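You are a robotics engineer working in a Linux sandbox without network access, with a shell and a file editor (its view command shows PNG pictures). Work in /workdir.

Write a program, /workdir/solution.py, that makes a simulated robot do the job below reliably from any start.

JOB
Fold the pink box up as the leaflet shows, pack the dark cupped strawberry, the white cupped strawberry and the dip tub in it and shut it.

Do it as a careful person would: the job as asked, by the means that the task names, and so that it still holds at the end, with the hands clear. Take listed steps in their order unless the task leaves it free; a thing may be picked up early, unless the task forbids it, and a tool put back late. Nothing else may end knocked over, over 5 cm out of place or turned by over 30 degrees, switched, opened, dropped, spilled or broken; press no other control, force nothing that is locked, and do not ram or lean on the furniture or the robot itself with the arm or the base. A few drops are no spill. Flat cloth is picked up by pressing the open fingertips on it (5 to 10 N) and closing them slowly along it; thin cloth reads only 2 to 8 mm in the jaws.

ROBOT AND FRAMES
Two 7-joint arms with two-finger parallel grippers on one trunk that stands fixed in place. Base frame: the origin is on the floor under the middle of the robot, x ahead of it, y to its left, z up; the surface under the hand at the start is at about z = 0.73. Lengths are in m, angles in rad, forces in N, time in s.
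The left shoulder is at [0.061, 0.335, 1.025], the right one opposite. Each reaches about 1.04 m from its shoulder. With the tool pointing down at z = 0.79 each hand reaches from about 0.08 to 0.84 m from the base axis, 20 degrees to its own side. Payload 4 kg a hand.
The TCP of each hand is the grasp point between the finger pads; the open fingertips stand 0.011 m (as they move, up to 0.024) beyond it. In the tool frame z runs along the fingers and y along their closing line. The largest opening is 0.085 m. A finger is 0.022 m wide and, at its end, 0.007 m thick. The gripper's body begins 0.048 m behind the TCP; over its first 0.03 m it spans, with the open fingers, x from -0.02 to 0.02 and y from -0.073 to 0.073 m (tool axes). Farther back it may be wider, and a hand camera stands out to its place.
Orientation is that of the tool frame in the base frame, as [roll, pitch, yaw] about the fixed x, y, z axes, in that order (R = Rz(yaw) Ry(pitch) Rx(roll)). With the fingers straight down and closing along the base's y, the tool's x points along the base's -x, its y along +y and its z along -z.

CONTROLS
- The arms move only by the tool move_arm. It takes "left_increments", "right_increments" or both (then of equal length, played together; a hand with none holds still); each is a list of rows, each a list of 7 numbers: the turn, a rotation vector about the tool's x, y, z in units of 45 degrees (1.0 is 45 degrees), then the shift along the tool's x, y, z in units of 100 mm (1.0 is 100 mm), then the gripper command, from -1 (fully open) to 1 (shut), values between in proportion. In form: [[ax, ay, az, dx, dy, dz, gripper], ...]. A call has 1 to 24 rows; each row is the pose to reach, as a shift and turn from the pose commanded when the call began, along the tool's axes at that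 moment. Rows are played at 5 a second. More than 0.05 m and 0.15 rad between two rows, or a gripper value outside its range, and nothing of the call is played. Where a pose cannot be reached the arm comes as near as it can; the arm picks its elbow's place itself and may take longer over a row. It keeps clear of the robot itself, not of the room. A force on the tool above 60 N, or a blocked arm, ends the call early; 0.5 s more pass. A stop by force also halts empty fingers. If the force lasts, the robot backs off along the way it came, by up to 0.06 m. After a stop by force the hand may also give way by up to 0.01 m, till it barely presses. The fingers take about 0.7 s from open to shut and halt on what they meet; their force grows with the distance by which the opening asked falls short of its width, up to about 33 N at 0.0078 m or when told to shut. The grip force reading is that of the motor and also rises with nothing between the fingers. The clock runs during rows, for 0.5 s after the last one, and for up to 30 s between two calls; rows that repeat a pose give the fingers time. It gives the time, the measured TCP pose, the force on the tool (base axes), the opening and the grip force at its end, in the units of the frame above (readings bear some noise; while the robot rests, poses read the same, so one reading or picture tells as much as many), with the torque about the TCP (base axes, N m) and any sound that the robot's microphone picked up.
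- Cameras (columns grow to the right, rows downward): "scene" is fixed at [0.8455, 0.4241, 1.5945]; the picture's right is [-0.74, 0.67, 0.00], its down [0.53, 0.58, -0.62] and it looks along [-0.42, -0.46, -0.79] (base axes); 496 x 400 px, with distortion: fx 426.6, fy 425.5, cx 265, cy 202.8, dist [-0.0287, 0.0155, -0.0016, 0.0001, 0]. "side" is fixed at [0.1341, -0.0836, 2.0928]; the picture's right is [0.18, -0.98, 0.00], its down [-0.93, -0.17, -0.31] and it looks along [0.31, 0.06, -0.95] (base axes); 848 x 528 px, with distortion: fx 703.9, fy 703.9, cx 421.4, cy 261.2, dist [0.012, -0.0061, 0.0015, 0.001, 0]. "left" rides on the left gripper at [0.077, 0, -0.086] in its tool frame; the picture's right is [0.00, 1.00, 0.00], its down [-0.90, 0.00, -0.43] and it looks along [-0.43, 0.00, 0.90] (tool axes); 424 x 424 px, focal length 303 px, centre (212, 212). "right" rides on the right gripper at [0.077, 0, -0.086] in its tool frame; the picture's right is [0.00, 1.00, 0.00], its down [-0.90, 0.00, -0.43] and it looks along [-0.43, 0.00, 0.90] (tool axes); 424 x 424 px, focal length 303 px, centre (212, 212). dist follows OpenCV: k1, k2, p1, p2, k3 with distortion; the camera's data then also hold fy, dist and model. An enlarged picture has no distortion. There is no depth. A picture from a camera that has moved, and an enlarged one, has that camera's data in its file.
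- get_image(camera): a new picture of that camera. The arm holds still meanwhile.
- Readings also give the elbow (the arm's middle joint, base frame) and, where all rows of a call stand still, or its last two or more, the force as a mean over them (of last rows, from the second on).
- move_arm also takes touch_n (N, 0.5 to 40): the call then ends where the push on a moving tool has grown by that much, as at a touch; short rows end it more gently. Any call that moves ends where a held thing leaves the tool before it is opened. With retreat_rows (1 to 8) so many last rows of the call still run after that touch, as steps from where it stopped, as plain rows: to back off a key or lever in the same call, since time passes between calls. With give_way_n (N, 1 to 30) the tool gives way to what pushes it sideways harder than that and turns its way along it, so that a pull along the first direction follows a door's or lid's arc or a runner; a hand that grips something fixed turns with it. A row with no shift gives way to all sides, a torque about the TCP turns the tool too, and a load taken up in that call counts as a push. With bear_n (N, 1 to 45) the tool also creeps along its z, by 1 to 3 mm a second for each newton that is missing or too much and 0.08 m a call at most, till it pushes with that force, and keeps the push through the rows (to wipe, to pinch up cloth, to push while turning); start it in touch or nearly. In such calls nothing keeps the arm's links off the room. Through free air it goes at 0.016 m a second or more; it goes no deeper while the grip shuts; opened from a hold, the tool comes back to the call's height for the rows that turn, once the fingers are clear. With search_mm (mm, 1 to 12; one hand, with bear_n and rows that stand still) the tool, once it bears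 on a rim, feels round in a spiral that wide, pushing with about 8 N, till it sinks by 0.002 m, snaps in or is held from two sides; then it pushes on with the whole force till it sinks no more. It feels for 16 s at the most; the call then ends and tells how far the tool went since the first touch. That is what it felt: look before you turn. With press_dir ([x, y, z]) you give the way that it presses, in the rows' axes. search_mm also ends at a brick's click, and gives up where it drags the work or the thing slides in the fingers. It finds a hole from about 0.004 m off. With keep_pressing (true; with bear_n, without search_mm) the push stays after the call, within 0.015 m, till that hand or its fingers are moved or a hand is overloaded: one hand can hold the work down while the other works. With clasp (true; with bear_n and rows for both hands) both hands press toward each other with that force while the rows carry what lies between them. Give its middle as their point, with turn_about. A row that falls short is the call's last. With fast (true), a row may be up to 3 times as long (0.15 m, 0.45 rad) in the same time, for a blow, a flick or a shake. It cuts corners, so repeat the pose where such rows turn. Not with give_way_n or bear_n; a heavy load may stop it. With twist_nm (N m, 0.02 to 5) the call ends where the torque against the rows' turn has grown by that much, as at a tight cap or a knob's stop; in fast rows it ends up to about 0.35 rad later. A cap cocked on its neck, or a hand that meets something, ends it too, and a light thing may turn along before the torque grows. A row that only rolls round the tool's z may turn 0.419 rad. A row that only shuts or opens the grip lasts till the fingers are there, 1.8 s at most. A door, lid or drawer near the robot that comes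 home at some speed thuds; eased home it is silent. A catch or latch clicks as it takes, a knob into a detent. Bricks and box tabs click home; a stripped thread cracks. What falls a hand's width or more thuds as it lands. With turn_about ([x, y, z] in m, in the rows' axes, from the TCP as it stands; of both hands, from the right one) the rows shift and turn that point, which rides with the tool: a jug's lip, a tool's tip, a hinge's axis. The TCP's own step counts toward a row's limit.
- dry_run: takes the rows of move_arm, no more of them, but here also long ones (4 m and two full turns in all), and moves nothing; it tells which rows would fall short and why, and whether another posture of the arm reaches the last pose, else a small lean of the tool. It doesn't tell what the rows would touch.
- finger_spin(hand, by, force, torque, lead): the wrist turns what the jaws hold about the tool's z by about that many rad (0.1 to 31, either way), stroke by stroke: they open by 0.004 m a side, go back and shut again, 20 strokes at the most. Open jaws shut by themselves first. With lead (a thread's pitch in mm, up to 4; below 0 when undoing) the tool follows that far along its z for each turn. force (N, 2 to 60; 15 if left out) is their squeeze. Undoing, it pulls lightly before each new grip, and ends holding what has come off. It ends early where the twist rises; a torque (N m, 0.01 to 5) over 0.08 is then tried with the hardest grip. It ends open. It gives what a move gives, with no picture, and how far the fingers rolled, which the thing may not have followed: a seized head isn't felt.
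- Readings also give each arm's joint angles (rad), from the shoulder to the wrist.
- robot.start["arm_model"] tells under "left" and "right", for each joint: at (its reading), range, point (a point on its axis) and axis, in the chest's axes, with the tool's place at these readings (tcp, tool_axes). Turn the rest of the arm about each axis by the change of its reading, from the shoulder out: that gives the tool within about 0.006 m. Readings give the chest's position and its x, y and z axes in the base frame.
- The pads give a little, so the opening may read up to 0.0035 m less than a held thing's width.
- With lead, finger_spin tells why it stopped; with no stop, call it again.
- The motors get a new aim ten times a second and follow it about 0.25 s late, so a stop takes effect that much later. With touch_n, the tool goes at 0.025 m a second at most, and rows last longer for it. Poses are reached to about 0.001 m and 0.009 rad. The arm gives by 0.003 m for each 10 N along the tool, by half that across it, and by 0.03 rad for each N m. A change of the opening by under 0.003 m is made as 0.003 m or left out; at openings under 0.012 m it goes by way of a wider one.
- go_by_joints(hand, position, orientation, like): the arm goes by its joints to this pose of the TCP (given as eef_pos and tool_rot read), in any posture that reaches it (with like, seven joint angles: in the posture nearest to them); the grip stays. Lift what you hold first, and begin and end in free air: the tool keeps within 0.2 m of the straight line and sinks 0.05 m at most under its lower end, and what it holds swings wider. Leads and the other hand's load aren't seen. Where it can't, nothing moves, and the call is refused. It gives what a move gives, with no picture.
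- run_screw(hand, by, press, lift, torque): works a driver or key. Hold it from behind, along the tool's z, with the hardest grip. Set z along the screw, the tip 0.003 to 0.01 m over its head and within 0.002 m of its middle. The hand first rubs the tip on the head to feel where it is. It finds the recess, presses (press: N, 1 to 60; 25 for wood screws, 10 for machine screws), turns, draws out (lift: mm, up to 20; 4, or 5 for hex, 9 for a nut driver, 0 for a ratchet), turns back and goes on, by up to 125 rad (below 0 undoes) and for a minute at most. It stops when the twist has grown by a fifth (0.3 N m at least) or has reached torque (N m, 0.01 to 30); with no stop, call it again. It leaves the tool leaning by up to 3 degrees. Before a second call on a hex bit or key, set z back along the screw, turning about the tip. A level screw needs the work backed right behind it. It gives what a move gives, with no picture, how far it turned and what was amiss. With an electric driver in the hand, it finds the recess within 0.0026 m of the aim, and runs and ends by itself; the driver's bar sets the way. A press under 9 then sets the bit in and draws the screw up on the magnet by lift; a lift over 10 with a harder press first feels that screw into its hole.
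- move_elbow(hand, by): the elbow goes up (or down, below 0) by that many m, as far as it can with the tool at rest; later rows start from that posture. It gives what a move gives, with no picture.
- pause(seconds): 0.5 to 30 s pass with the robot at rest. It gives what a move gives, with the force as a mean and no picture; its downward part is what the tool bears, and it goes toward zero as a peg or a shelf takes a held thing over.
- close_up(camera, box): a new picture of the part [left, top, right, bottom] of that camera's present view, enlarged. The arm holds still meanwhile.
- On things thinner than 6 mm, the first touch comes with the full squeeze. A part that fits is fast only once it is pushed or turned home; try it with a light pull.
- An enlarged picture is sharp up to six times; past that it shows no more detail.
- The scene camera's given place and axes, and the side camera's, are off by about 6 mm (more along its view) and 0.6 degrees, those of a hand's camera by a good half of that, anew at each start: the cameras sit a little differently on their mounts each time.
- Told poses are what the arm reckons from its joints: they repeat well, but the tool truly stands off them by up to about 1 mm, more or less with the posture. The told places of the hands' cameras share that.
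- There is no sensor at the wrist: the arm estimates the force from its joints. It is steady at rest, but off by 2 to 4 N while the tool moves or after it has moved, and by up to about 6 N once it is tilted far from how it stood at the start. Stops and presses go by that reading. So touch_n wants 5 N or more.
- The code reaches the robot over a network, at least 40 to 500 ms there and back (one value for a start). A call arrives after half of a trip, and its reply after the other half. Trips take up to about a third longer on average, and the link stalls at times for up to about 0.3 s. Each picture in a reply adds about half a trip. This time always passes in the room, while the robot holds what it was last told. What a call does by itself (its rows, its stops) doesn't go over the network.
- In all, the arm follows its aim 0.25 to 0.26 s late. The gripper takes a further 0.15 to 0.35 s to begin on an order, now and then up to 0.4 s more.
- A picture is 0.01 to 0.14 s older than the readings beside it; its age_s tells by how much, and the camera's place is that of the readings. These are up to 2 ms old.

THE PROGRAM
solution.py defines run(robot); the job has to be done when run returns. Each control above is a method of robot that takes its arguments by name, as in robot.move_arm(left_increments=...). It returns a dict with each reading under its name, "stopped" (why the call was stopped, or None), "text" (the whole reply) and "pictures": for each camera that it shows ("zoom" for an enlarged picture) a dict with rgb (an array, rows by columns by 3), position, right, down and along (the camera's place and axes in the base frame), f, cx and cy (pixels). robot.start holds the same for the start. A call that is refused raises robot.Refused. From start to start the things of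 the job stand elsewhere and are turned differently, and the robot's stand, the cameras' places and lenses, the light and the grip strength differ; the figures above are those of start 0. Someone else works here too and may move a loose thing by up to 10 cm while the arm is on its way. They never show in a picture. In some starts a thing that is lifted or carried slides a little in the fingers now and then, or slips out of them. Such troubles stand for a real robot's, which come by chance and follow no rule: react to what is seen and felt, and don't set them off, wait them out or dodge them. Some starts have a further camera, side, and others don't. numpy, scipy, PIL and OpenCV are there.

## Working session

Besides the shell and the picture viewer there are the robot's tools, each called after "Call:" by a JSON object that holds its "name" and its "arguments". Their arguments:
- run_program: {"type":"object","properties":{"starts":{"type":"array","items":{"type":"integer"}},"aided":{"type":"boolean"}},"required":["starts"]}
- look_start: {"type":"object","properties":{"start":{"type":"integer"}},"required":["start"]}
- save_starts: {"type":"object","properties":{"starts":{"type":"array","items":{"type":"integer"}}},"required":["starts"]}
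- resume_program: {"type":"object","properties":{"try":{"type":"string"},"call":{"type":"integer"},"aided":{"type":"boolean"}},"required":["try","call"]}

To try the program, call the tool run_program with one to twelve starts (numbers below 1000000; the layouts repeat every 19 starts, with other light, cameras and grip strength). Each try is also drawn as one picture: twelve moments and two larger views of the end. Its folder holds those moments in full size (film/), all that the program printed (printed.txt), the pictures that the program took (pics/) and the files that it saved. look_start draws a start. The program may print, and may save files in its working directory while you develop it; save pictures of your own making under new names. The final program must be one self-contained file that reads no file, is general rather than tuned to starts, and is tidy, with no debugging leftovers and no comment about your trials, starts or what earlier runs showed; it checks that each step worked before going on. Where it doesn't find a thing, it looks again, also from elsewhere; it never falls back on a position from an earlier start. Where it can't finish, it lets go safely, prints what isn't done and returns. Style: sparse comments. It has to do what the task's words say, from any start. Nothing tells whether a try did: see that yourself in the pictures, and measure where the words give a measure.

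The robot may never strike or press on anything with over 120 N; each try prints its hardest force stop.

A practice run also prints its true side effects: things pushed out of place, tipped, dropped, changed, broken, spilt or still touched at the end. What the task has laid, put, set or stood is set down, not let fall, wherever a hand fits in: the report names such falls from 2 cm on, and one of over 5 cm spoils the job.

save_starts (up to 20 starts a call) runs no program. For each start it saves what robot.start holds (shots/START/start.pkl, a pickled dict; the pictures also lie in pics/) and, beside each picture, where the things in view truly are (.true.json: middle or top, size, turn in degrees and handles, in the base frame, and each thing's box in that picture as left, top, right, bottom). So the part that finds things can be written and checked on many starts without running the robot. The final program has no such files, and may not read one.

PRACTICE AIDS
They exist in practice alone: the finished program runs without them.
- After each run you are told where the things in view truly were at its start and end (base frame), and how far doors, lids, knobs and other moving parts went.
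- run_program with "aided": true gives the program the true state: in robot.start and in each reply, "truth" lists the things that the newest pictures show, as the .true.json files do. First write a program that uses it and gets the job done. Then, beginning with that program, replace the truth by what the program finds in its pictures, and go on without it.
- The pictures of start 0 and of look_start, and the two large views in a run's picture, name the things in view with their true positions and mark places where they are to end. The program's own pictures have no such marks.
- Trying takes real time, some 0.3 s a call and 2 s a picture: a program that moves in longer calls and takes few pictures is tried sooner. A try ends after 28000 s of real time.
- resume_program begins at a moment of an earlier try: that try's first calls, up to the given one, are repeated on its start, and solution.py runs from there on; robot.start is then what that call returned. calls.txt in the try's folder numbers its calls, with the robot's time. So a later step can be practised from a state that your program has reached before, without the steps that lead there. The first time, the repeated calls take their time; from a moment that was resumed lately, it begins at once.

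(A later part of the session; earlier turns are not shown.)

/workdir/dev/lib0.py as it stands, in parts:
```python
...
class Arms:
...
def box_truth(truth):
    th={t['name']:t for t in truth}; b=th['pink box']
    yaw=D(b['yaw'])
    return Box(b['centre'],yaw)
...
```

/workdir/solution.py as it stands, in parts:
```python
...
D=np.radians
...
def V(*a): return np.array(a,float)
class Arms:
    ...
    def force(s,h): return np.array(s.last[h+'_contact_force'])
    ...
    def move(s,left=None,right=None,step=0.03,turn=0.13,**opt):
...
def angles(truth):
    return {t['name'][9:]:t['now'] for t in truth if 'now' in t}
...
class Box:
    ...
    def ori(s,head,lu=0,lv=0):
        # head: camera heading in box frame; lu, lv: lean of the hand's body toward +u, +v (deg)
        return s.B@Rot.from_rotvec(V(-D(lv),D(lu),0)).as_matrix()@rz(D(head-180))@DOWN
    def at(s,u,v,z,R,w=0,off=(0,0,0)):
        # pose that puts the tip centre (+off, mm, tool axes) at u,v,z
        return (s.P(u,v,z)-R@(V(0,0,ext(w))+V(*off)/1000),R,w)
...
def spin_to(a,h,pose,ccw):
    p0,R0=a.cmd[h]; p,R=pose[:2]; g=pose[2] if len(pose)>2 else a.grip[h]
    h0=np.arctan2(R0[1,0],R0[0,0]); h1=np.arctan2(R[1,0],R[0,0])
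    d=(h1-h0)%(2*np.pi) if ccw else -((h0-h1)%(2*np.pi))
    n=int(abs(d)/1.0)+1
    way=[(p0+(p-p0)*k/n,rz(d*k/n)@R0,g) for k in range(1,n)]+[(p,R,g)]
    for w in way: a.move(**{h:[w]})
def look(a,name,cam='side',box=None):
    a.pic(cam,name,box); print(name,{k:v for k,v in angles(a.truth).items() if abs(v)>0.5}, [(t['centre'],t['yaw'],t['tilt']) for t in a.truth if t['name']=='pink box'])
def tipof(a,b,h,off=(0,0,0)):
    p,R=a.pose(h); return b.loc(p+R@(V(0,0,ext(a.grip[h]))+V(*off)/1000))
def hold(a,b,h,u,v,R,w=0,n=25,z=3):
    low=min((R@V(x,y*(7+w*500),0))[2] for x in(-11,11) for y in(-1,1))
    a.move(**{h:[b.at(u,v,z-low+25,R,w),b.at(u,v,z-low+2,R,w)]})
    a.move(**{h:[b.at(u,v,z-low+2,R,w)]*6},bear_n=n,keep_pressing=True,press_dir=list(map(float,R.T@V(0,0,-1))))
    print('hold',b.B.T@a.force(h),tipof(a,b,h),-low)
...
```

Call:
{"name": "run_program", "arguments": {"starts": [0]}}

```text
start 0: the program crashed; ended at 0 s after 0 calls; force stops 0; side effects: none; picture: runs/007_start0/film.png
truly, at the start (base frame, m): pink box middle [0.491, 0.044, 0.731], turned 12.0 degrees; dark cupped strawberry middle [0.613, -0.218, 0.752], turned 55.0 degrees; pink box inside top [0.491, 0.045, 0.733], turned 12.0 degrees; white cupped strawberry middle [0.573, -0.275, 0.752], turned 55.0 degrees; dip tub middle [0.533, -0.333, 0.749], turned -35.0 degrees; pink box back wall middle [0.47, 0.143, 0.731], turned to -0.0 degrees (shut 90.0, open 0.0); pink box left back ear middle [0.357, 0.118, 0.731], turned to 0.0 degrees (shut 90.0, open 0.0); pink box left side middle [0.377, 0.02, 0.731], turned to -0.0 degrees (shut 90.0, open 0.0); pink box lid middle [0.45, 0.237, 0.731], turned to 0.0 degrees (shut 90.0, open 0.0); pink box right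 back ear middle [0.584, 0.166, 0.731], turned to 0.0 degrees (shut 90.0, open 0.0); pink box left lid wing middle [0.346, 0.218, 0.731], turned to 0.0 degrees (shut 90.0, open 0.0); pink box right side middle [0.605, 0.068, 0.731], turned to 0.0 degrees (shut 90.0, open 0.0); pink box front wall middle [0.512, -0.055, 0.731], turned to -0.0 degrees (shut 90.0, open 0.0); order tray middle [0.573, -0.276, 0.735], turned -35.0 degrees; pink box left front ear middle [0.399, -0.08, 0.731], turned to -0.0 degrees (shut 90.0, open 0.0); pink box right lid wing middle [0.553, 0.262, 0.731], turned to 0.0 degrees (shut 90.0, open 0.0)
truly, at the end (base frame, m): pink box middle [0.491, 0.044, 0.731], turned 12.0 degrees; dark cupped strawberry middle [0.613, -0.218, 0.752], turned 55.0 degrees; pink box inside top [0.491, 0.045, 0.733], turned 12.0 degrees; white cupped strawberry middle [0.573, -0.275, 0.752], turned 55.0 degrees; dip tub middle [0.533, -0.333, 0.749], turned -35.0 degrees; pink box back wall middle [0.47, 0.143, 0.731], turned to -0.0 degrees (shut 90.0, open 0.0); pink box left back ear middle [0.357, 0.118, 0.731], turned to 0.0 degrees (shut 90.0, open 0.0); pink box left side middle [0.377, 0.02, 0.731], turned to -0.0 degrees (shut 90.0, open 0.0); pink box lid middle [0.45, 0.237, 0.731], turned to 0.0 degrees (shut 90.0, open 0.0); pink box right back ear middle [0.584, 0.166, 0.731], turned to 0.0 degrees (shut 90.0, open 0.0); pink box left lid wing middle [0.346, 0.218, 0.731], turned to 0.0 degrees (shut 90.0, open 0.0); pink box right side middle [0.605, 0.068, 0.731], turned to 0.0 degrees (shut 90.0, open 0.0); pink box front wall middle [0.512, -0.055, 0.731], turned to -0.0 degrees (shut 90.0, open 0.0); order tray middle [0.573, -0.276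, 0.735], turned -35.0 degrees; pink box left front ear middle [0.399, -0.08, 0.731], turned to -0.0 degrees (shut 90.0, open 0.0); pink box right lid wing middle [0.553, 0.262, 0.731], turned to 0.0 degrees (shut 90.0, open 0.0)
truly, parts that move: pink box back wall turns from 90 (shut) to 0 (open) degrees: -0 at the start, -0 to -0 on the way, -0 at the end; pink box left back ear turns from 90 (shut) to 0 (open) degrees: 0 at the start, 0 to 0 on the way, 0 at the end; pink box left side turns from 90 (shut) to 0 (open) degrees: -0 at the start, -0 to -0 on the way, -0 at the end; pink box lid turns from 90 (shut) to 0 (open) degrees: 0 at the start, 0 to 0 on the way, 0 at the end; pink box right back ear turns from 90 (shut) to 0 (open) degrees: 0 at the start, 0 to 0 on the way, 0 at the end; pink box left lid wing turns from 90 (shut) to 0 (open) degrees: 0 at the start, 0 to 0 on the way, 0 at the end; pink box right side turns from 90 (shut) to 0 (open) degrees: 0 at the start, 0 to 0 on the way, 0 at the end; pink box front wall turns from 90 (shut) to 0 (open) degrees: -0 at the start, -0 to -0 on the way, -0 at the end
Traceback (most recent call last):
  File "solution.py", line 89, in run
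    a=Arms(robot); b=box_truth(robot.start['truth'])
                               ~~~~~~~~~~~^^^^^^^^^
KeyError: 'truth'
```

```bash
cd /workdir; cat >> solution.py <<'E'
    a.move(left=[b.at(0,110,150,b.ori(90),0.0)],right=[b.at(-120,-90,150,b.ori(0),0.0)])
    RL=b.ori(90,5,20)
    hold(a,b,'left',0,35,RL,n=25)
    for name,head,lu in(('back',270,0),('side',180,0)):
        if head==270: a.move(right=[b.at(-150,-20,80,b.ori(270))])
        else: spin_to(a,'right',b.at(-150,-20,80,b.ori(180)),True)
        R=b.ori(head,lu,0); v=-25; hw=7 if head==270 else 11
        off=tuple(R.T@b.B@V(hw,0,0)); tip=lambda:tipof(a,b,'right',off)
        a.move(right=[b.at(-147,v,5,R,0,off)])
        a.move(right=[b.at(-147,v,-4,R,0,off)],touch_n=6)
        t=tip(); print(name,'tip',t); z0=t[2]-0.3
        for u in (-142,-140,-138.5,-137):
            a.move(right=[b.at(u,v,z0,R,0,off)]*3); f=b.B.T@a.force('right'); print(u,tip(),f)
            if f[0]<-5: break
        r=-91.5-u
        for th in range(6,61,6):
            a.move(right=[b.at(-91.5-r*np.cos(D(x)),v,z0+49*np.sin(D(x)),R,0,off) for x in (th-4,th-2,th,th)])
            if th%12==0: print(th,tip(),b.B.T@a.force('right'),b.B.T@a.force('left'))
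            if th in(12,60): look(a,f'{name}{th}',box=ZB)
        a.move(right=[b.at(-160,v,50,R,0,off)])
        look(a,'e1',box=ZB)
        if angles(a.truth).get('left side',0)>5: break
    robot.pause(seconds=10)
    look(a,'e2',box=ZB)
E
```

```text
(no output)
```

Call:
{"name": "resume_program", "arguments": {"try": "003_start0", "call": 0, "aided": true}}

```text
refused: call: 1 to 17 in that try
```

Call:
{"name": "run_program", "arguments": {"starts": [0], "aided": true}}

```text
start 0: the program ran to its end; ended at 103 s after 67 calls; force stops 0; side effects: berry box is still touched; picture: runs/008_start0/film.png
truly, at the start (base frame, m): pink box middle [0.491, 0.044, 0.731], turned 12.0 degrees; dark cupped strawberry middle [0.613, -0.218, 0.752], turned 55.0 degrees; pink box inside top [0.491, 0.045, 0.733], turned 12.0 degrees; white cupped strawberry middle [0.573, -0.275, 0.752], turned 55.0 degrees; dip tub middle [0.533, -0.333, 0.749], turned -35.0 degrees; pink box back wall middle [0.47, 0.143, 0.731], turned to -0.0 degrees (shut 90.0, open 0.0); pink box left back ear middle [0.357, 0.118, 0.731], turned to 0.0 degrees (shut 90.0, open 0.0); pink box left side middle [0.377, 0.02, 0.731], turned to -0.0 degrees (shut 90.0, open 0.0); pink box lid middle [0.45, 0.237, 0.731], turned to 0.0 degrees (shut 90.0, open 0.0); pink box right back ear middle [0.584, 0.166, 0.731], turned to 0.0 degrees (shut 90.0, open 0.0); pink box left lid wing middle [0.346, 0.218, 0.731], turned to 0.0 degrees (shut 90.0, open 0.0); pink box right side middle [0.605, 0.068, 0.731], turned to 0.0 degrees (shut 90.0, open 0.0); pink box front wall middle [0.512, -0.055, 0.731], turned to -0.0 degrees (shut 90.0, open 0.0); order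 tray middle [0.573, -0.276, 0.735], turned -35.0 degrees; pink box left front ear middle [0.399, -0.08, 0.731], turned to -0.0 degrees (shut 90.0, open 0.0); pink box right lid wing middle [0.553, 0.262, 0.731], turned to 0.0 degrees (shut 90.0, open 0.0)
truly, at the end (base frame, m): pink box middle [0.493, 0.043, 0.731], turned 12.0 degrees; dark cupped strawberry middle [0.613, -0.218, 0.752], turned 55.0 degrees; pink box inside top [0.493, 0.044, 0.733], turned 12.0 degrees; white cupped strawberry middle [0.573, -0.275, 0.752], turned 55.0 degrees; dip tub middle [0.533, -0.333, 0.749], turned -35.0 degrees; pink box back wall middle [0.472, 0.142, 0.731], turned to 0.1 degrees (shut 90.0, open 0.0); pink box left side middle [0.38, 0.018, 0.732], turned to 0.6 degrees (shut 90.0, open 0.0); pink box left front ear middle [0.402, -0.082, 0.732], turned to -0.0 degrees (shut 90.0, open 0.0); pink box right side middle [0.607, 0.067, 0.732], turned to 0.1 degrees (shut 90.0, open 0.0); pink box right back ear middle [0.585, 0.166, 0.732], turned to 0.1 degrees (shut 90.0, open 0.0); pink box left back ear middle [0.359, 0.117, 0.732], turned to 0.1 degrees (shut 90.0, open 0.0); pink box front wall middle [0.515, -0.056, 0.732], turned to -0.0 degrees (shut 90.0, open 0.0); pink box lid middle [0.452, 0.236, 0.732], turned to -0.1 degrees (shut 90.0, open 0.0); pink box wall top middle [0.521, -0.083, 0.732], turned to -0.0 degrees (shut 90.0, open 0.0); pink box right front ear middle [0.628, -0.033, 0.732], turned to -0.0 degrees (shut 90.0, open 0.0); pink box right lid wing middle [0.554, 0.261, 0.732], turned to -0.0 degrees (shut 90.0, open 0.0)
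truly, parts that move: pink box back wall turns from 90 (shut) to 0 (open) degrees: -0 at the start, -0 to 0.1 on the way, 0.1 at the end; pink box left back ear turns from 90 (shut) to 0 (open) degrees: 0 at the start, 0 to 0.1 on the way, 0.1 at the end; pink box left side turns from 90 (shut) to 0 (open) degrees: -0 at the start, -0 to 6.9 on the way, 0.6 at the end; pink box lid turns from 90 (shut) to 0 (open) degrees: 0 at the start, -0.1 to 0 on the way, -0.1 at the end; pink box right back ear turns from 90 (shut) to 0 (open) degrees: 0 at the start, 0 to 0.1 on the way, 0.1 at the end; pink box left lid wing turns from 90 (shut) to 0 (open) degrees: 0 at the start, 0 to 0 on the way, 0 at the end; pink box right side turns from 90 (shut) to 0 (open) degrees: 0 at the start, 0 to 0.1 on the way, 0.1 at the end; pink box front wall turns from 90 (shut) to 0 (open) degrees: -0 at the start, -0 to -0 on the way, -0 at the end
x left t 16.9 p [0.47 0.16 0.89] err [-0.26 -0.35  0.06] rot [ 0.4  0.1 -0.3] F [-1.5  0.1 -0.3] o 0.0851
x right t 16.9 p [ 0.51 -0.06  0.92] err [ 0.63  0.1  -0.  ] rot [ 0.1  0.  -0.1] F [-0.8  0.   0.5] o 0.0
t_elbow: [0.2371, -0.155, 1.364]
right joints allow a turn about the tool's z of: [1.745, -5.585]
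chest position: [-0.0001, 0.0, 1.0248]
chest axes: [[1.0, 0.0, 0.0], [0.0, 1.0, 0.0], [0.0, 0.0, 1.0]]
hold [-4.71  3.35 24.7 ] [-0.18 35.33  5.75] 4.355178627126017
STOP stopped in row 1 (right hand): the force on the tool changed by as muc
back tip [-147.06  -24.98   -0.53]
-142 [-142.02  -24.61   -0.49] [-1.    2.05  1.5 ]
-140 [-140.33  -25.23   -0.4 ] [-1.11  1.97  4.1 ]
-138.5 [-139.41  -25.22   -0.6 ] [-2.26  1.4   2.2 ]
-137 [-139.26  -25.27   -0.61] [-3.59  1.89  2.5 ]
12 [-136.25  -25.29    9.44] [-0.26  1.18  0.7 ] [-3.6  2.3 24.1]
back12 {'left side': 0.7} [([0.492, 0.043, 0.731], 12.0, 0)]
24 [-132.36  -25.29   19.34] [-0.42  0.91  0.5 ] [-3.37  1.94 23.6 ]
36 [-127.85  -25.23   28.04] [-0.34  0.79 -0.1 ] [-3.68  2.42 24.1 ]
48 [-121.81  -25.19   35.34] [0.62 0.99 1.  ] [-3.7   2.32 24.  ]
60 [-114.26  -25.26   41.64] [-1.25  2.31  0.3 ] [-3.6  2.3 24. ]
back60 {'left side': 0.6} [([0.492, 0.043, 0.731], 12.0, 0)]
e1 {'left side': 0.6} [([0.492, 0.043, 0.731], 12.0, 0)]
STOP stopped in row 1 (right hand): the force on the tool changed by as muc
side tip [-146.48  -25.3    -0.35]
-142 [-142.42  -24.74   -0.47] [-0.9   1.52  2.8 ]
-140 [-139.76  -24.67   -0.57] [-0.76  1.7   3.3 ]
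-138.5 [-139.51  -24.76   -0.59] [-2.52  1.15  4.7 ]
-137 [-139.42  -24.75   -0.66] [-5.95  0.86  4.4 ]
12 [-138.2   -25.53    7.52] [-4.08  1.99 -1.1 ] [-2.63  1.07 23.2 ]
side12 {'left side': 6.8} [([0.493, 0.043, 0.731], 12.0, 0)]
24 [-132.37  -25.04   19.12] [-0.79  1.09  0.1 ] [-3.22  1.2  25.3 ]
36 [-127.48  -24.65   28.32] [1.15 2.52 0.1 ] [-3.12  1.18 25.3 ]
48 [-121.01  -25.     35.92] [0.47 1.23 0.4 ] [-3.12  1.18 25.3 ]
60 [-114.09  -25.14   41.52] [0.91 0.42 0.7 ] [-3.12  1.18 25.3 ]
side60 {'left side': 0.6} [([0.493, 0.043, 0.731], 12.0, 0)]
e1 {'left side': 0.6} [([0.493, 0.043, 0.731], 12.0, 0)]
e2 {'left side': 0.6} [([0.493, 0.043, 0.731], 12.0, 0)]
```

```bash
cd /workdir; cat > dev/mont.py <<'E'
import sys, numpy as np, cv2, glob
from PIL import Image
# usage: mont.py run cols width names...
run=sorted(glob.glob('/workdir/runs/'+(sys.argv[1] if sys.argv[1]!='-' else '')+'*'))[-1]; cols=int(sys.argv[2]); W=int(sys.argv[3])
fs=[]
for n in sys.argv[4:]: fs+=sorted(glob.glob(f'{run}/{n}.png'))
ims=[]
for f in fs:
    im=np.array(Image.open(f).convert('RGB')); im=cv2.resize(im,(W,int(im.shape[0]*W/im.shape[1])),interpolation=cv2.INTER_AREA).copy()
    cv2.putText(im,f.split('/')[-1][:-4],(4,16),0,0.55,(255,255,0),2); ims.append(im)
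H=max(i.shape[0] for i in ims); ims=[np.pad(i,((0,H-i.shape[0]),(0,0),(0,0))) for i in ims]
while len(ims)%cols: ims.append(ims[0]*0)
Image.fromarray(np.vstack([np.hstack(ims[r:r+cols]) for r in range(0,len(ims),cols)])).save('/workdir/view/m.png'); print(run,len(fs))
E
python3 dev/mont.py - 3 424 'g*' side12
```

```text
/workdir/runs/008_start0 5
```

View /workdir/view/m.png

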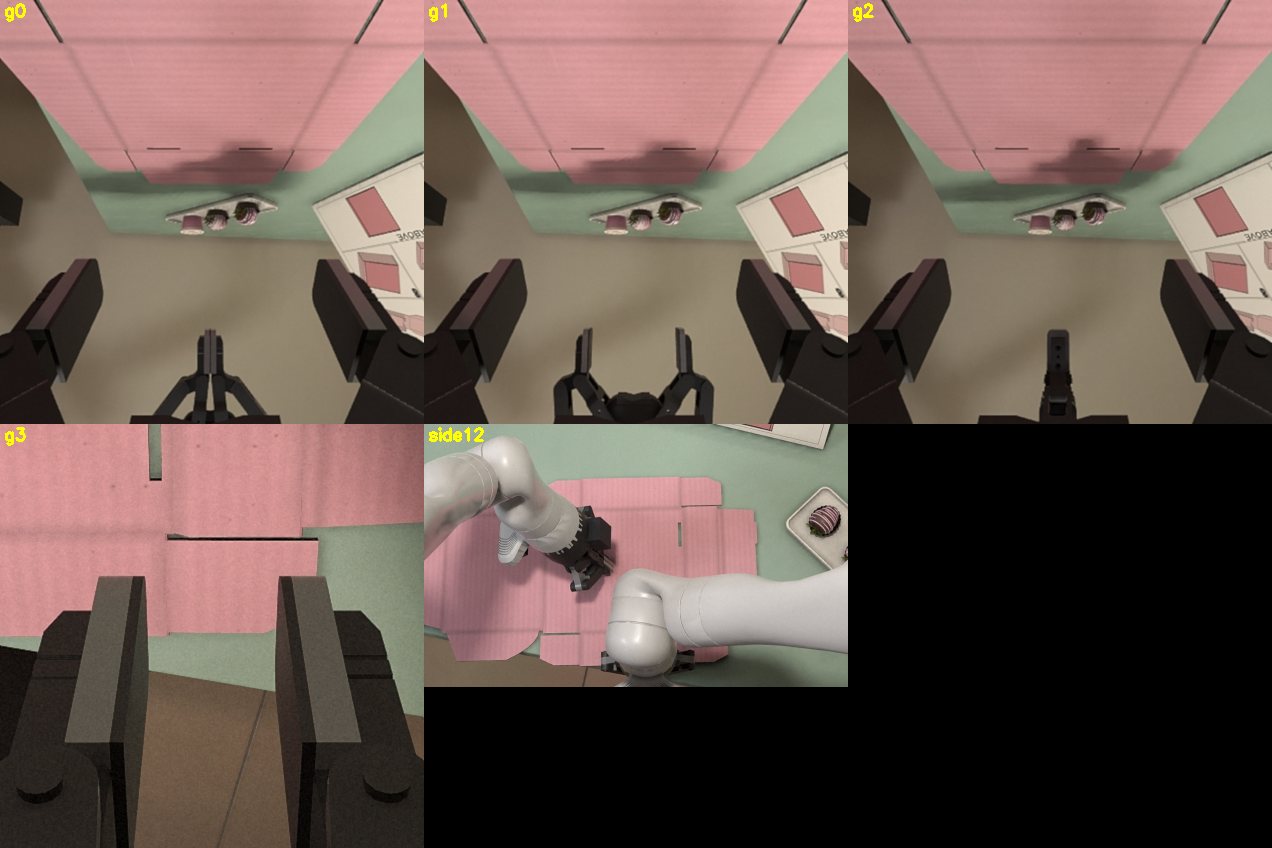

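```bash
cd /workdir; cat dev/lib0.py > solution.py; cat >> solution.py <<'E'
def run(robot):
    a=Arms(robot); b=box_truth(robot.start['truth'])
    ZB=[290,190,500,380]
    spin_to(a,'right',b.at(-150,-110,170,b.ori(270),0.0),True)
    spin_to(a,'left',b.at(0,120,200,b.ori(90),0.0),True)
    RL=b.ori(90,5,20)
    hold(a,b,'left',0,35,RL,n=38)
    spin_to(a,'right',b.at(-150,-20,80,b.ori(180)),True)
    for name,pre in(('a',6),('b',9)):
        R=b.ori(180,0,0); v=-10; hw=11
        off=tuple(R.T@b.B@V(hw,0,0)); tip=lambda:tipof(a,b,'right',off)
        a.move(right=[b.at(-147,v,5,R,0,off)])
        a.move(right=[b.at(-147,v,-4,R,0,off)],touch_n=6)
        t=tip(); print(name,'tip',t); z0=t[2]-0.3
        r=49.3-pre
        a.move(right=[b.at(u,v,z0,R,0,off) for u in np.linspace(-143,-91.5-r,5)]+[b.at(-91.5-r,v,z0,R,0,off)]); print(tip(),b.B.T@a.force('right'))
        a.move(right=[b.at(-91.5-r*np.cos(D(x)),v,z0+r*np.sin(D(x)),R,0,off) for x in np.arange(5,51,5)])
        print(tip(),b.B.T@a.force('right'),b.B.T@a.force('left'))
        look(a,f'{name}',box=ZB)
        a.move(right=[b.at(-160,v,50,R,0,off)])
        look(a,'e1',box=ZB)
        if angles(a.truth).get('left side',0)>5: break
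    robot.pause(seconds=10)
    look(a,'e2',box=ZB)
E
```

```text
(no output)
```

Call:
{"name": "resume_program", "arguments": {"try": "002_start0", "call": 1, "aided": true}}

```text
start 0: the program ran to its end; ended at 59 s after 30 calls; force stops 0; side effects: berry box is still touched; picture: runs/009_start0/film.png
truly, at the start (base frame, m): pink box middle [0.491, 0.044, 0.731], turned 12.0 degrees; dark cupped strawberry middle [0.613, -0.218, 0.752], turned 55.0 degrees; pink box inside top [0.491, 0.045, 0.733], turned 12.0 degrees; white cupped strawberry middle [0.573, -0.275, 0.752], turned 55.0 degrees; dip tub middle [0.533, -0.333, 0.749], turned -35.0 degrees; pink box back wall middle [0.47, 0.143, 0.731], turned to -0.0 degrees (shut 90.0, open 0.0); pink box left back ear middle [0.357, 0.118, 0.731], turned to 0.0 degrees (shut 90.0, open 0.0); pink box left side middle [0.377, 0.02, 0.731], turned to -0.0 degrees (shut 90.0, open 0.0); pink box lid middle [0.45, 0.237, 0.731], turned to 0.0 degrees (shut 90.0, open 0.0); pink box right back ear middle [0.584, 0.166, 0.731], turned to 0.0 degrees (shut 90.0, open 0.0); pink box left lid wing middle [0.346, 0.218, 0.731], turned to 0.0 degrees (shut 90.0, open 0.0); pink box right side middle [0.605, 0.068, 0.731], turned to 0.0 degrees (shut 90.0, open 0.0); pink box front wall middle [0.512, -0.055, 0.731], turned to -0.0 degrees (shut 90.0, open 0.0); order tray middle [0.573, -0.276, 0.735], turned -35.0 degrees; pink box left front ear middle [0.399, -0.08, 0.731], turned to -0.0 degrees (shut 90.0, open 0.0); pink box right lid wing middle [0.553, 0.262, 0.731], turned to 0.0 degrees (shut 90.0, open 0.0)
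truly, at the end (base frame, m): pink box middle [0.496, 0.043, 0.731], turned 13.0 degrees; dark cupped strawberry middle [0.613, -0.218, 0.752], turned 55.0 degrees; pink box inside top [0.496, 0.045, 0.733], turned 13.0 degrees; white cupped strawberry middle [0.573, -0.275, 0.752], turned 55.0 degrees; dip tub middle [0.533, -0.333, 0.749], turned -35.0 degrees; pink box back wall middle [0.474, 0.142, 0.732], turned to 0.4 degrees (shut 90.0, open 0.0); pink box left side middle [0.383, 0.018, 0.732], turned to 0.1 degrees (shut 90.0, open 0.0); pink box right side middle [0.609, 0.068, 0.732], turned to 0.1 degrees (shut 90.0, open 0.0); pink box right back ear middle [0.587, 0.167, 0.732], turned to 0.3 degrees (shut 90.0, open 0.0); pink box left back ear middle [0.361, 0.116, 0.732], turned to 0.2 degrees (shut 90.0, open 0.0); pink box left front ear middle [0.405, -0.082, 0.732], turned to -0.0 degrees (shut 90.0, open 0.0); pink box front wall middle [0.518, -0.056, 0.732], turned to 0.4 degrees (shut 90.0, open 0.0); pink box lid middle [0.453, 0.235, 0.732], turned to -0.4 degrees (shut 90.0, open 0.0); pink box wall top middle [0.524, -0.083, 0.732], turned to -0.0 degrees (shut 90.0, open 0.0); pink box right front ear middle [0.632, -0.032, 0.732], turned to -0.0 degrees (shut 90.0, open 0.0); pink box right lid wing middle [0.555, 0.262, 0.732], turned to -0.0 degrees (shut 90.0, open 0.0)
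truly, parts that move: pink box back wall turns from 90 (shut) to 0 (open) degrees: -0 at the start, -0 to 0.4 on the way, 0.4 at the end; pink box left back ear turns from 90 (shut) to 0 (open) degrees: 0 at the start, 0 to 0.2 on the way, 0.2 at the end; pink box left side turns from 90 (shut) to 0 (open) degrees: -0 at the start, -0 to 0.1 on the way, 0.1 at the end; pink box lid turns from 90 (shut) to 0 (open) degrees: 0 at the start, -0.4 to 0 on the way, -0.4 at the end; pink box right back ear turns from 90 (shut) to 0 (open) degrees: 0 at the start, 0 to 0.3 on the way, 0.3 at the end; pink box left lid wing turns from 90 (shut) to 0 (open) degrees: 0 at the start, 0 to 0 on the way, 0 at the end; pink box right side turns from 90 (shut) to 0 (open) degrees: 0 at the start, 0 to 0.1 on the way, 0.1 at the end; pink box front wall turns from 90 (shut) to 0 (open) degrees: -0 at the start, -0 to 0.4 on the way, 0.4 at the end
hold [-6.96  6.69 38.1 ] [-0.39 35.06  5.75] 4.355178627126017
STOP stopped in row 1 (right hand): the force on the tool changed by as muc
a tip [-146.42  -10.6    -0.45]
[-140.28   -9.96   -0.69] [-9.16 -0.3   6.5 ]
[-119.53   -9.2    31.52] [0.82 1.46 0.1 ] [-5.45  5.15 39.3 ]
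a {} [([0.493, 0.043, 0.731], 12.0, 0)]
e1 {} [([0.493, 0.043, 0.731], 12.0, 0)]
STOP stopped in row 1 (right hand): the force on the tool changed by as muc
b tip [-147.72   -9.44   -0.55]
[-138.69   -9.56   -0.7 ] [-11.02   0.6    5.9 ]
[-116.55  -10.39   29.75] [-0.21  1.89  0.2 ] [-3.3   4.18 36.4 ]
b {} [([0.496, 0.043, 0.731], 13.0, 0)]
e1 {} [([0.496, 0.043, 0.731], 13.0, 0)]
e2 {} [([0.496, 0.043, 0.731], 13.0, 0)]
```

```bash
cd /workdir; cat dev/lib0.py > solution.py; cat >> solution.py <<'E'
def run(robot):
    a=Arms(robot); b=box_truth(robot.start['truth'])
    ZB=[290,190,500,380]
    spin_to(a,'right',b.at(-150,-110,170,b.ori(270),0.0),True)
    spin_to(a,'left',b.at(0,120,200,b.ori(90),0.0),True)
    RL=b.ori(90,10,20)
    hold(a,b,'left',10,45,RL,n=38)
    for name,w,lu,N in(('back',0,0,7),('back4',0,4,7),('back-4',0,-4,7),('inner',0.08,-2.7,7),('inner8',0.04,-8,4)):
        R=b.ori(270,lu,0); v=-25
        off=(0,w*500,0) if w else (0,-7,0)
        tip=lambda:tipof(a,b,'right',off); F=lambda:b.B.T@a.force('right')
        a.move(right=[b.at(-148,v,30,R,w,off)]*4)
        a.move(right=[b.at(-148,v,4,R,w,off)])
        a.move(right=[b.at(-148,v,-4,R,w,off)],touch_n=6)
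        t=tip(); z0=t[2]
        a.move(right=[b.at(-143,v,z0,R,w,off)]*2);  print(name,'tip',tip(),F())
        for u in np.arange(-139,-128,1.5):
            a.move(right=[b.at(u,v,z0,R,w,off)]*2)
            if F()[0]<-N: break
        print('  ',u,tip(),F())
        for dz in(3,6,12):
            a.move(right=[b.at(u+49.3-np.sqrt(49.3**2-dz**2),v,z0+dz,R,w,off)]*2); print('  ',dz,tip(),F())
        look(a,f'{name}',box=ZB)
        a.move(right=[b.at(-150,v,14,R,w,off)])
E
```

```text
(no output)
```

Call:
{"name": "resume_program", "arguments": {"try": "002_start0", "call": 1, "aided": true}}

```text
start 0: the program ran to its end; ended at 96 s after 85 calls; force stops 0; side effects: berry box is still touched; picture: runs/010_start0/film.png
truly, at the start (base frame, m): pink box middle [0.491, 0.044, 0.731], turned 12.0 degrees; dark cupped strawberry middle [0.613, -0.218, 0.752], turned 55.0 degrees; pink box inside top [0.491, 0.045, 0.733], turned 12.0 degrees; white cupped strawberry middle [0.573, -0.275, 0.752], turned 55.0 degrees; dip tub middle [0.533, -0.333, 0.749], turned -35.0 degrees; pink box back wall middle [0.47, 0.143, 0.731], turned to -0.0 degrees (shut 90.0, open 0.0); pink box left back ear middle [0.357, 0.118, 0.731], turned to 0.0 degrees (shut 90.0, open 0.0); pink box left side middle [0.377, 0.02, 0.731], turned to -0.0 degrees (shut 90.0, open 0.0); pink box lid middle [0.45, 0.237, 0.731], turned to 0.0 degrees (shut 90.0, open 0.0); pink box right back ear middle [0.584, 0.166, 0.731], turned to 0.0 degrees (shut 90.0, open 0.0); pink box left lid wing middle [0.346, 0.218, 0.731], turned to 0.0 degrees (shut 90.0, open 0.0); pink box right side middle [0.605, 0.068, 0.731], turned to 0.0 degrees (shut 90.0, open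 0.0); pink box front wall middle [0.512, -0.055, 0.731], turned to -0.0 degrees (shut 90.0, open 0.0); order tray middle [0.573, -0.276, 0.735], turned -35.0 degrees; pink box left front ear middle [0.399, -0.08, 0.731], turned to -0.0 degrees (shut 90.0, open 0.0); pink box right lid wing middle [0.553, 0.262, 0.731], turned to 0.0 degrees (shut 90.0, open 0.0)
truly, at the end (base frame, m): pink box middle [0.497, 0.042, 0.731], turned 13.0 degrees; dark cupped strawberry middle [0.613, -0.218, 0.752], turned 55.0 degrees; pink box inside top [0.496, 0.044, 0.733], turned 13.0 degrees; white cupped strawberry middle [0.573, -0.275, 0.752], turned 55.0 degrees; dip tub middle [0.533, -0.333, 0.749], turned -35.0 degrees; pink box left side middle [0.384, 0.016, 0.732], turned to 0.3 degrees (shut 90.0, open 0.0); pink box back wall middle [0.474, 0.141, 0.731], turned to 0.2 degrees (shut 90.0, open 0.0); pink box left front ear middle [0.407, -0.084, 0.732], turned to -0.0 degrees (shut 90.0, open 0.0); pink box right back ear middle [0.587, 0.166, 0.732], turned to 0.2 degrees (shut 90.0, open 0.0); pink box right side middle [0.61, 0.068, 0.732], turned to 0.2 degrees (shut 90.0, open 0.0); pink box left back ear middle [0.361, 0.114, 0.732], turned to 0.2 degrees (shut 90.0, open 0.0); pink box lid middle [0.453, 0.234, 0.732], turned to -0.2 degrees (shut 90.0, open 0.0); pink box front wall middle [0.519, -0.057, 0.732], turned to -0.0 degrees (shut 90.0, open 0.0); pink box right lid wing middle [0.555, 0.261, 0.732], turned to -0.0 degrees (shut 90.0, open 0.0); pink box wall top middle [0.526, -0.084, 0.732], turned to -0.0 degrees (shut 90.0, open 0.0); pink box right front ear middle [0.633, -0.032, 0.732], turned to -0.0 degrees (shut 90.0, open 0.0)
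truly, parts that move: pink box back wall turns from 90 (shut) to 0 (open) degrees: -0 at the start, -0 to 0.2 on the way, 0.2 at the end; pink box left back ear turns from 90 (shut) to 0 (open) degrees: 0 at the start, 0 to 0.2 on the way, 0.2 at the end; pink box left side turns from 90 (shut) to 0 (open) degrees: -0 at the start, -0 to 11.8 on the way, 0.3 at the end; pink box lid turns from 90 (shut) to 0 (open) degrees: 0 at the start, -0.2 to 0 on the way, -0.2 at the end; pink box right back ear turns from 90 (shut) to 0 (open) degrees: 0 at the start, 0 to 0.2 on the way, 0.2 at the end; pink box left lid wing turns from 90 (shut) to 0 (open) degrees: 0 at the start, 0 to 0 on the way, -0 at the end; pink box right side turns from 90 (shut) to 0 (open) degrees: 0 at the start, 0 to 0.2 on the way, 0.2 at the end; pink box front wall turns from 90 (shut) to 0 (open) degrees: -0 at the start, -0 to -0 on the way, -0 at the end
hold [-7.46  7.72 39.1 ] [ 9.25 44.78  5.72] 4.933945808589812
STOP stopped in row 1 (right hand): the force on the tool changed by as muc
back tip [-142.8   -25.19   -0.49] [ 0.35 -0.28  1.6 ]
   -133.0 [-138.67  -24.51   -0.48] [-8.19  0.41  4.5 ]
   3 [-138.2   -24.76   -0.58] [-7.29  0.32  0.1 ]
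   6 [-137.68  -25.18    1.82] [-6.7   0.71 -1.3 ]
   12 [-136.7   -25.4     7.22] [-5.78  0.72 -1.6 ]
back {'left side': 9.3} [([0.493, 0.043, 0.731], 12.0, 0)]
STOP stopped in row 1 (right hand): the force on the tool changed by as muc
back4 tip [-143.35  -24.89   -0.72] [-1.19  2.09  1.3 ]
   -131.5 [-136.83  -25.44   -0.99] [-7.18 -2.05  3.2 ]
   3 [-136.48  -25.77    0.21] [-5.85 -0.6   0.2 ]
   6 [-135.99  -25.87    2.81] [-6.09  0.68 -0.8 ]
   12 [-134.99  -26.02    8.51] [-6.46 -0.57 -1.3 ]
back4 {'left side': 11.0} [([0.494, 0.043, 0.731], 12.0, 0)]
STOP stopped in row 1 (right hand): the force on the tool changed by as muc
back-4 tip [-143.2   -25.28    0.24] [-1.86  1.83  0.6 ]
   -131.5 [-135.33  -25.02   -0.04] [-7.87  0.96  5.1 ]
   3 [-135.16  -25.2     0.76] [-6.68  2.24  0.6 ]
   6 [-134.44  -25.66    3.66] [-5.69  1.11 -2.1 ]
   12 [-129.55  -24.85   11.94] [ 0.08  0.39 -1.3 ]
back-4 {} [([0.495, 0.042, 0.731], 13.0, 0)]
STOP stopped in row 1 (right hand): the force on the tool changed by as muc
inner tip [-142.45  -24.03    0.08] [0.53 2.96 2.8 ]
   -131.5 [-134.96  -24.58   -0.44] [-7.03  1.08  1.6 ]
   3 [-134.84  -24.63    1.48] [-5.92  0.54 -0.2 ]
   6 [-134.49  -24.91    4.18] [-6.6  1.2 -0.7]
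   12 [-133.5   -25.09    9.54] [-5.2   0.08 -2.5 ]
inner {'left side': 11.8} [([0.496, 0.042, 0.731], 13.0, 0)]
STOP stopped in row 1 (right hand): the force on the tool changed by as muc
inner8 tip [-143.39  -24.61    0.39] [ 0.62  0.99 -0.7 ]
   -128.5 [-133.79  -24.51    0.23] [-6.34  0.94  6.7 ]
   3 [-133.78  -24.61    0.41] [-5.86  1.76  1.5 ]
   6 [-133.4   -25.05    3.98] [-4.81  2.86 -1.9 ]
   12 [-132.82  -25.18    8.78] [-6.11  1.09 -2.8 ]
inner8 {'left side': 10.3} [([0.497, 0.042, 0.731], 13.0, 0)]
```

```bash
cd /workdir; cat dev/lib0.py > solution.py; cat >> solution.py <<'E'
def run(robot):
    a=Arms(robot); b=box_truth(robot.start['truth'])
    ZB=[290,190,500,380]
    spin_to(a,'right',b.at(-150,-110,170,b.ori(270),0.0),True)
    spin_to(a,'left',b.at(0,120,200,b.ori(90),0.0),True)
    RL=b.ori(90,10,25)
    hold(a,b,'left',20,50,RL,n=30)
    R=b.ori(270,2,0); v=-30; w=0; off=(0,-7,0)
    tip=lambda:tipof(a,b,'right',off); F=lambda:b.B.T@a.force('right')
    a.move(right=[b.at(-148,v,30,R,w,off)]*2)
    a.move(right=[b.at(-148,v,4,R,w,off)])
    a.move(right=[b.at(-148,v,-4,R,w,off)],touch_n=6)
    z0=tip()[2]
    r=49.3-6.5
    a.move(right=[b.at(u,v,z0,R,w,off) for u in np.linspace(-143,-91.5-r,4)]+[b.at(-91.5-r,v,z0,R,w,off)]); print(tip(),F())
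    def arc(t0,t1,r):
        a.move(right=[b.at(-91.5-r*np.cos(D(x)),v,z0+r*np.sin(D(x)),R,w,off) for x in np.arange(t0+5,t1+1,5)]); print(t1,tip(),F())
    arc(0,30,r); look(a,'a30',box=ZB)
    arc(30,60,r); look(a,'a60',box=ZB)
    a.move(right=[b.at(-160,v,30,R,w,off)]); look(a,'b60',box=ZB)
    robot.pause(seconds=10); look(a,'c60',box=ZB)
    R=b.ori(270,-10,-10)
    for u,z in((-105,25),(-93,30),(-80,35),(-70,33)):
        a.move(right=[b.at(-150,v,4,R,w,off),b.at(-130,v,4,R,w,off),b.at(-120,v,12,R,w,off),b.at(u,v,z,R,w,off)],step=0.008); print(u,tip(),F()); look(a,f'p{-u}',box=ZB)
        a.move(right=[b.at(-150,v,z,R,w,off)],step=0.01); look(a,f'q{-u}',box=ZB)
    robot.pause(seconds=20); look(a,'end',box=ZB)
E
```

```text
(no output)
```

Call:
{"name": "resume_program", "arguments": {"try": "002_start0", "call": 1, "aided": true}}

```text
start 0: the program ran to its end; ended at 88 s after 39 calls; force stops 0; side effects: berry box is still touched; picture: runs/011_start0/film.png
truly, at the start (base frame, m): pink box middle [0.491, 0.044, 0.731], turned 12.0 degrees; dark cupped strawberry middle [0.613, -0.218, 0.752], turned 55.0 degrees; pink box inside top [0.491, 0.045, 0.733], turned 12.0 degrees; white cupped strawberry middle [0.573, -0.275, 0.752], turned 55.0 degrees; dip tub middle [0.533, -0.333, 0.749], turned -35.0 degrees; pink box back wall middle [0.47, 0.143, 0.731], turned to -0.0 degrees (shut 90.0, open 0.0); pink box left back ear middle [0.357, 0.118, 0.731], turned to 0.0 degrees (shut 90.0, open 0.0); pink box left side middle [0.377, 0.02, 0.731], turned to -0.0 degrees (shut 90.0, open 0.0); pink box lid middle [0.45, 0.237, 0.731], turned to 0.0 degrees (shut 90.0, open 0.0); pink box right back ear middle [0.584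, 0.166, 0.731], turned to 0.0 degrees (shut 90.0, open 0.0); pink box left lid wing middle [0.346, 0.218, 0.731], turned to 0.0 degrees (shut 90.0, open 0.0); pink box right side middle [0.605, 0.068, 0.731], turned to 0.0 degrees (shut 90.0, open 0.0); pink box front wall middle [0.512, -0.055, 0.731], turned to -0.0 degrees (shut 90.0, open 0.0); order tray middle [0.573, -0.276, 0.735], turned -35.0 degrees; pink box left front ear middle [0.399, -0.08, 0.731], turned to -0.0 degrees (shut 90.0, open 0.0); pink box right lid wing middle [0.553, 0.262, 0.731], turned to 0.0 degrees (shut 90.0, open 0.0)
truly, at the end (base frame, m): pink box middle [0.501, 0.044, 0.731], turned 14.0 degrees; dark cupped strawberry middle [0.613, -0.218, 0.752], turned 55.0 degrees; pink box inside top [0.5, 0.046, 0.733], turned 14.0 degrees; white cupped strawberry middle [0.573, -0.275, 0.752], turned 55.0 degrees; dip tub middle [0.533, -0.333, 0.749], turned -35.0 degrees; pink box back wall middle [0.476, 0.143, 0.732], turned to 0.3 degrees (shut 90.0, open 0.0); pink box left side middle [0.388, 0.016, 0.732], turned to 0.2 degrees (shut 90.0, open 0.0); pink box right back ear middle [0.588, 0.171, 0.732], turned to 0.2 degrees (shut 90.0, open 0.0); pink box left front ear middle [0.413, -0.083, 0.732], turned to 0.1 degrees (shut 90.0, open 0.0); pink box right side middle [0.613, 0.073, 0.732], turned to 0.2 degrees (shut 90.0, open 0.0); pink box lid middle [0.452, 0.236, 0.732], turned to -0.3 degrees (shut 90.0, open 0.0); pink box left back ear middle [0.364, 0.114, 0.732], turned to 0.2 degrees (shut 90.0, open 0.0); pink box right lid wing middle [0.554, 0.265, 0.732], turned to 0.0 degrees (shut 90.0, open 0.0); pink box front wall middle [0.526, -0.054, 0.732],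 turned to 0.2 degrees (shut 90.0, open 0.0); pink box right front ear middle [0.638, -0.026, 0.732], turned to -0.0 degrees (shut 90.0, open 0.0); pink box wall top middle [0.532, -0.081, 0.732], turned to 0.0 degrees (shut 90.0, open 0.0)
truly, parts that move: pink box back wall turns from 90 (shut) to 0 (open) degrees: -0 at the start, -0 to 0.3 on the way, 0.3 at the end; pink box left back ear turns from 90 (shut) to 0 (open) degrees: 0 at the start, 0 to 0.2 on the way, 0.2 at the end; pink box left side turns from 90 (shut) to 0 (open) degrees: -0 at the start, -0 to 0.2 on the way, 0.2 at the end; pink box lid turns from 90 (shut) to 0 (open) degrees: 0 at the start, -0.3 to 0 on the way, -0.3 at the end; pink box right back ear turns from 90 (shut) to 0 (open) degrees: 0 at the start, 0 to 0.2 on the way, 0.2 at the end; pink box left lid wing turns from 90 (shut) to 0 (open) degrees: 0 at the start, 0 to 0 on the way, -0 at the end; pink box right side turns from 90 (shut) to 0 (open) degrees: 0 at the start, 0 to 0.2 on the way, 0.2 at the end; pink box front wall turns from 90 (shut) to 0 (open) degrees: -0 at the start, -0 to 0.2 on the way, 0.2 at the end
hold [-5.55  4.66 30.3 ] [19.45 49.59  6.72] 5.802185664867595
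STOP stopped in row 1 (right hand): the force on the tool changed by as muc
[-138.63  -29.95   -0.59] [-4.56  0.66  2.9 ]
30 [-128.65  -29.32   19.57] [ 1.06  1.62 -1.  ]
a30 {} [([0.492, 0.043, 0.731], 12.0, 0)]
60 [-112.59  -29.26   35.57] [-1.27  1.7   0.  ]
a60 {} [([0.492, 0.043, 0.731], 12.0, 0)]
b60 {} [([0.492, 0.043, 0.731], 12.0, 0)]
c60 {} [([0.493, 0.043, 0.731], 12.0, 0)]
-105 [-104.23  -29.24   23.81] [ 0.78  1.27 -0.9 ]
p105 {} [([0.501, 0.045, 0.731], 14.0, 0)]
q105 {} [([0.501, 0.045, 0.731], 14.0, 0)]
-93 [-93.02 -29.37  29.71] [ 0.58  0.8  -0.5 ]
p93 {} [([0.501, 0.045, 0.731], 14.0, 0)]
q93 {} [([0.501, 0.045, 0.731], 14.0, 0)]
-80 [-79.67 -29.53  34.31] [ 1.25  1.06 -0.9 ]
p80 {} [([0.501, 0.045, 0.731], 14.0, 0)]
q80 {} [([0.501, 0.045, 0.731], 14.0, 0)]
-70 [-70.33 -29.17  31.79] [-0.2   1.47 -0.6 ]
p70 {} [([0.501, 0.045, 0.731], 14.0, 0)]
q70 {} [([0.501, 0.045, 0.731], 14.0, 0)]
end {} [([0.501, 0.044, 0.731], 14.0, 0)]
```

```bash
cd /workdir; cat dev/lib0.py > solution.py; cat >> solution.py <<'E'
def run(robot):
    a=Arms(robot); b=box_truth(robot.start['truth'])
    ZB=[290,190,500,380]
    spin_to(a,'right',b.at(-150,-110,170,b.ori(270),0.0),True)
    spin_to(a,'left',b.at(0,120,200,b.ori(90),0.0),True)
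    RL=b.ori(90,10,25)
    hold(a,b,'left',20,30,RL,n=44)
    for name,w,lu,N in(('back',0,2,8),('inner',0.06,-3.5,8)):
        R=b.ori(270,lu,0); v=-25
        off=(0,w*500,0) if w else (0,-7,0)
        tip=lambda:tipof(a,b,'right',off); F=lambda:b.B.T@a.force('right')
        a.move(right=[b.at(-148,v,30,R,w,off)]*4)
        a.move(right=[b.at(-148,v,4,R,w,off)])
        a.move(right=[b.at(-148,v,-4,R,w,off)],touch_n=6)
        t=tip(); z0=t[2]
        a.move(right=[b.at(-143,v,z0,R,w,off)]*2)
        for u in np.arange(-137,-128,1.5):
            a.move(right=[b.at(u,v,z0,R,w,off)]*2)
            if F()[0]<-N: break
        t=tip(); hu=t[0]+49.3; r=hu-u; print(name,u,t,F(),r)
        for th in range(4,60,4):
            a.move(right=[b.at(hu-r*np.cos(D(x)),v,z0+r*np.sin(D(x)),R,w,off) for x in(th-2,th,th)]); t=tip(); f=F()
            al=np.arctan2(t[2]-z0,hu-t[0]); fr=-f[0]*np.cos(al)+f[2]*np.sin(al); ft=-f[0]*np.sin(al)-f[2]*np.cos(al)
            print('  %d ang %.1f rad %.1f fr %.1f ft %.1f'%(th,np.degrees(al),np.hypot(t[2]-z0,hu-t[0]),fr,ft))
            if fr<2: break
            r-=np.clip((N-fr)*0.3,-0.7,0.7)
        look(a,f'{name}',box=ZB)
        a.move(right=[b.at(-160,v,t[2],R,w,off)])
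        look(a,f'{name}2',box=ZB)
        if angles(a.truth).get('left side',0)>5: break
E
```

```text
(no output)
```

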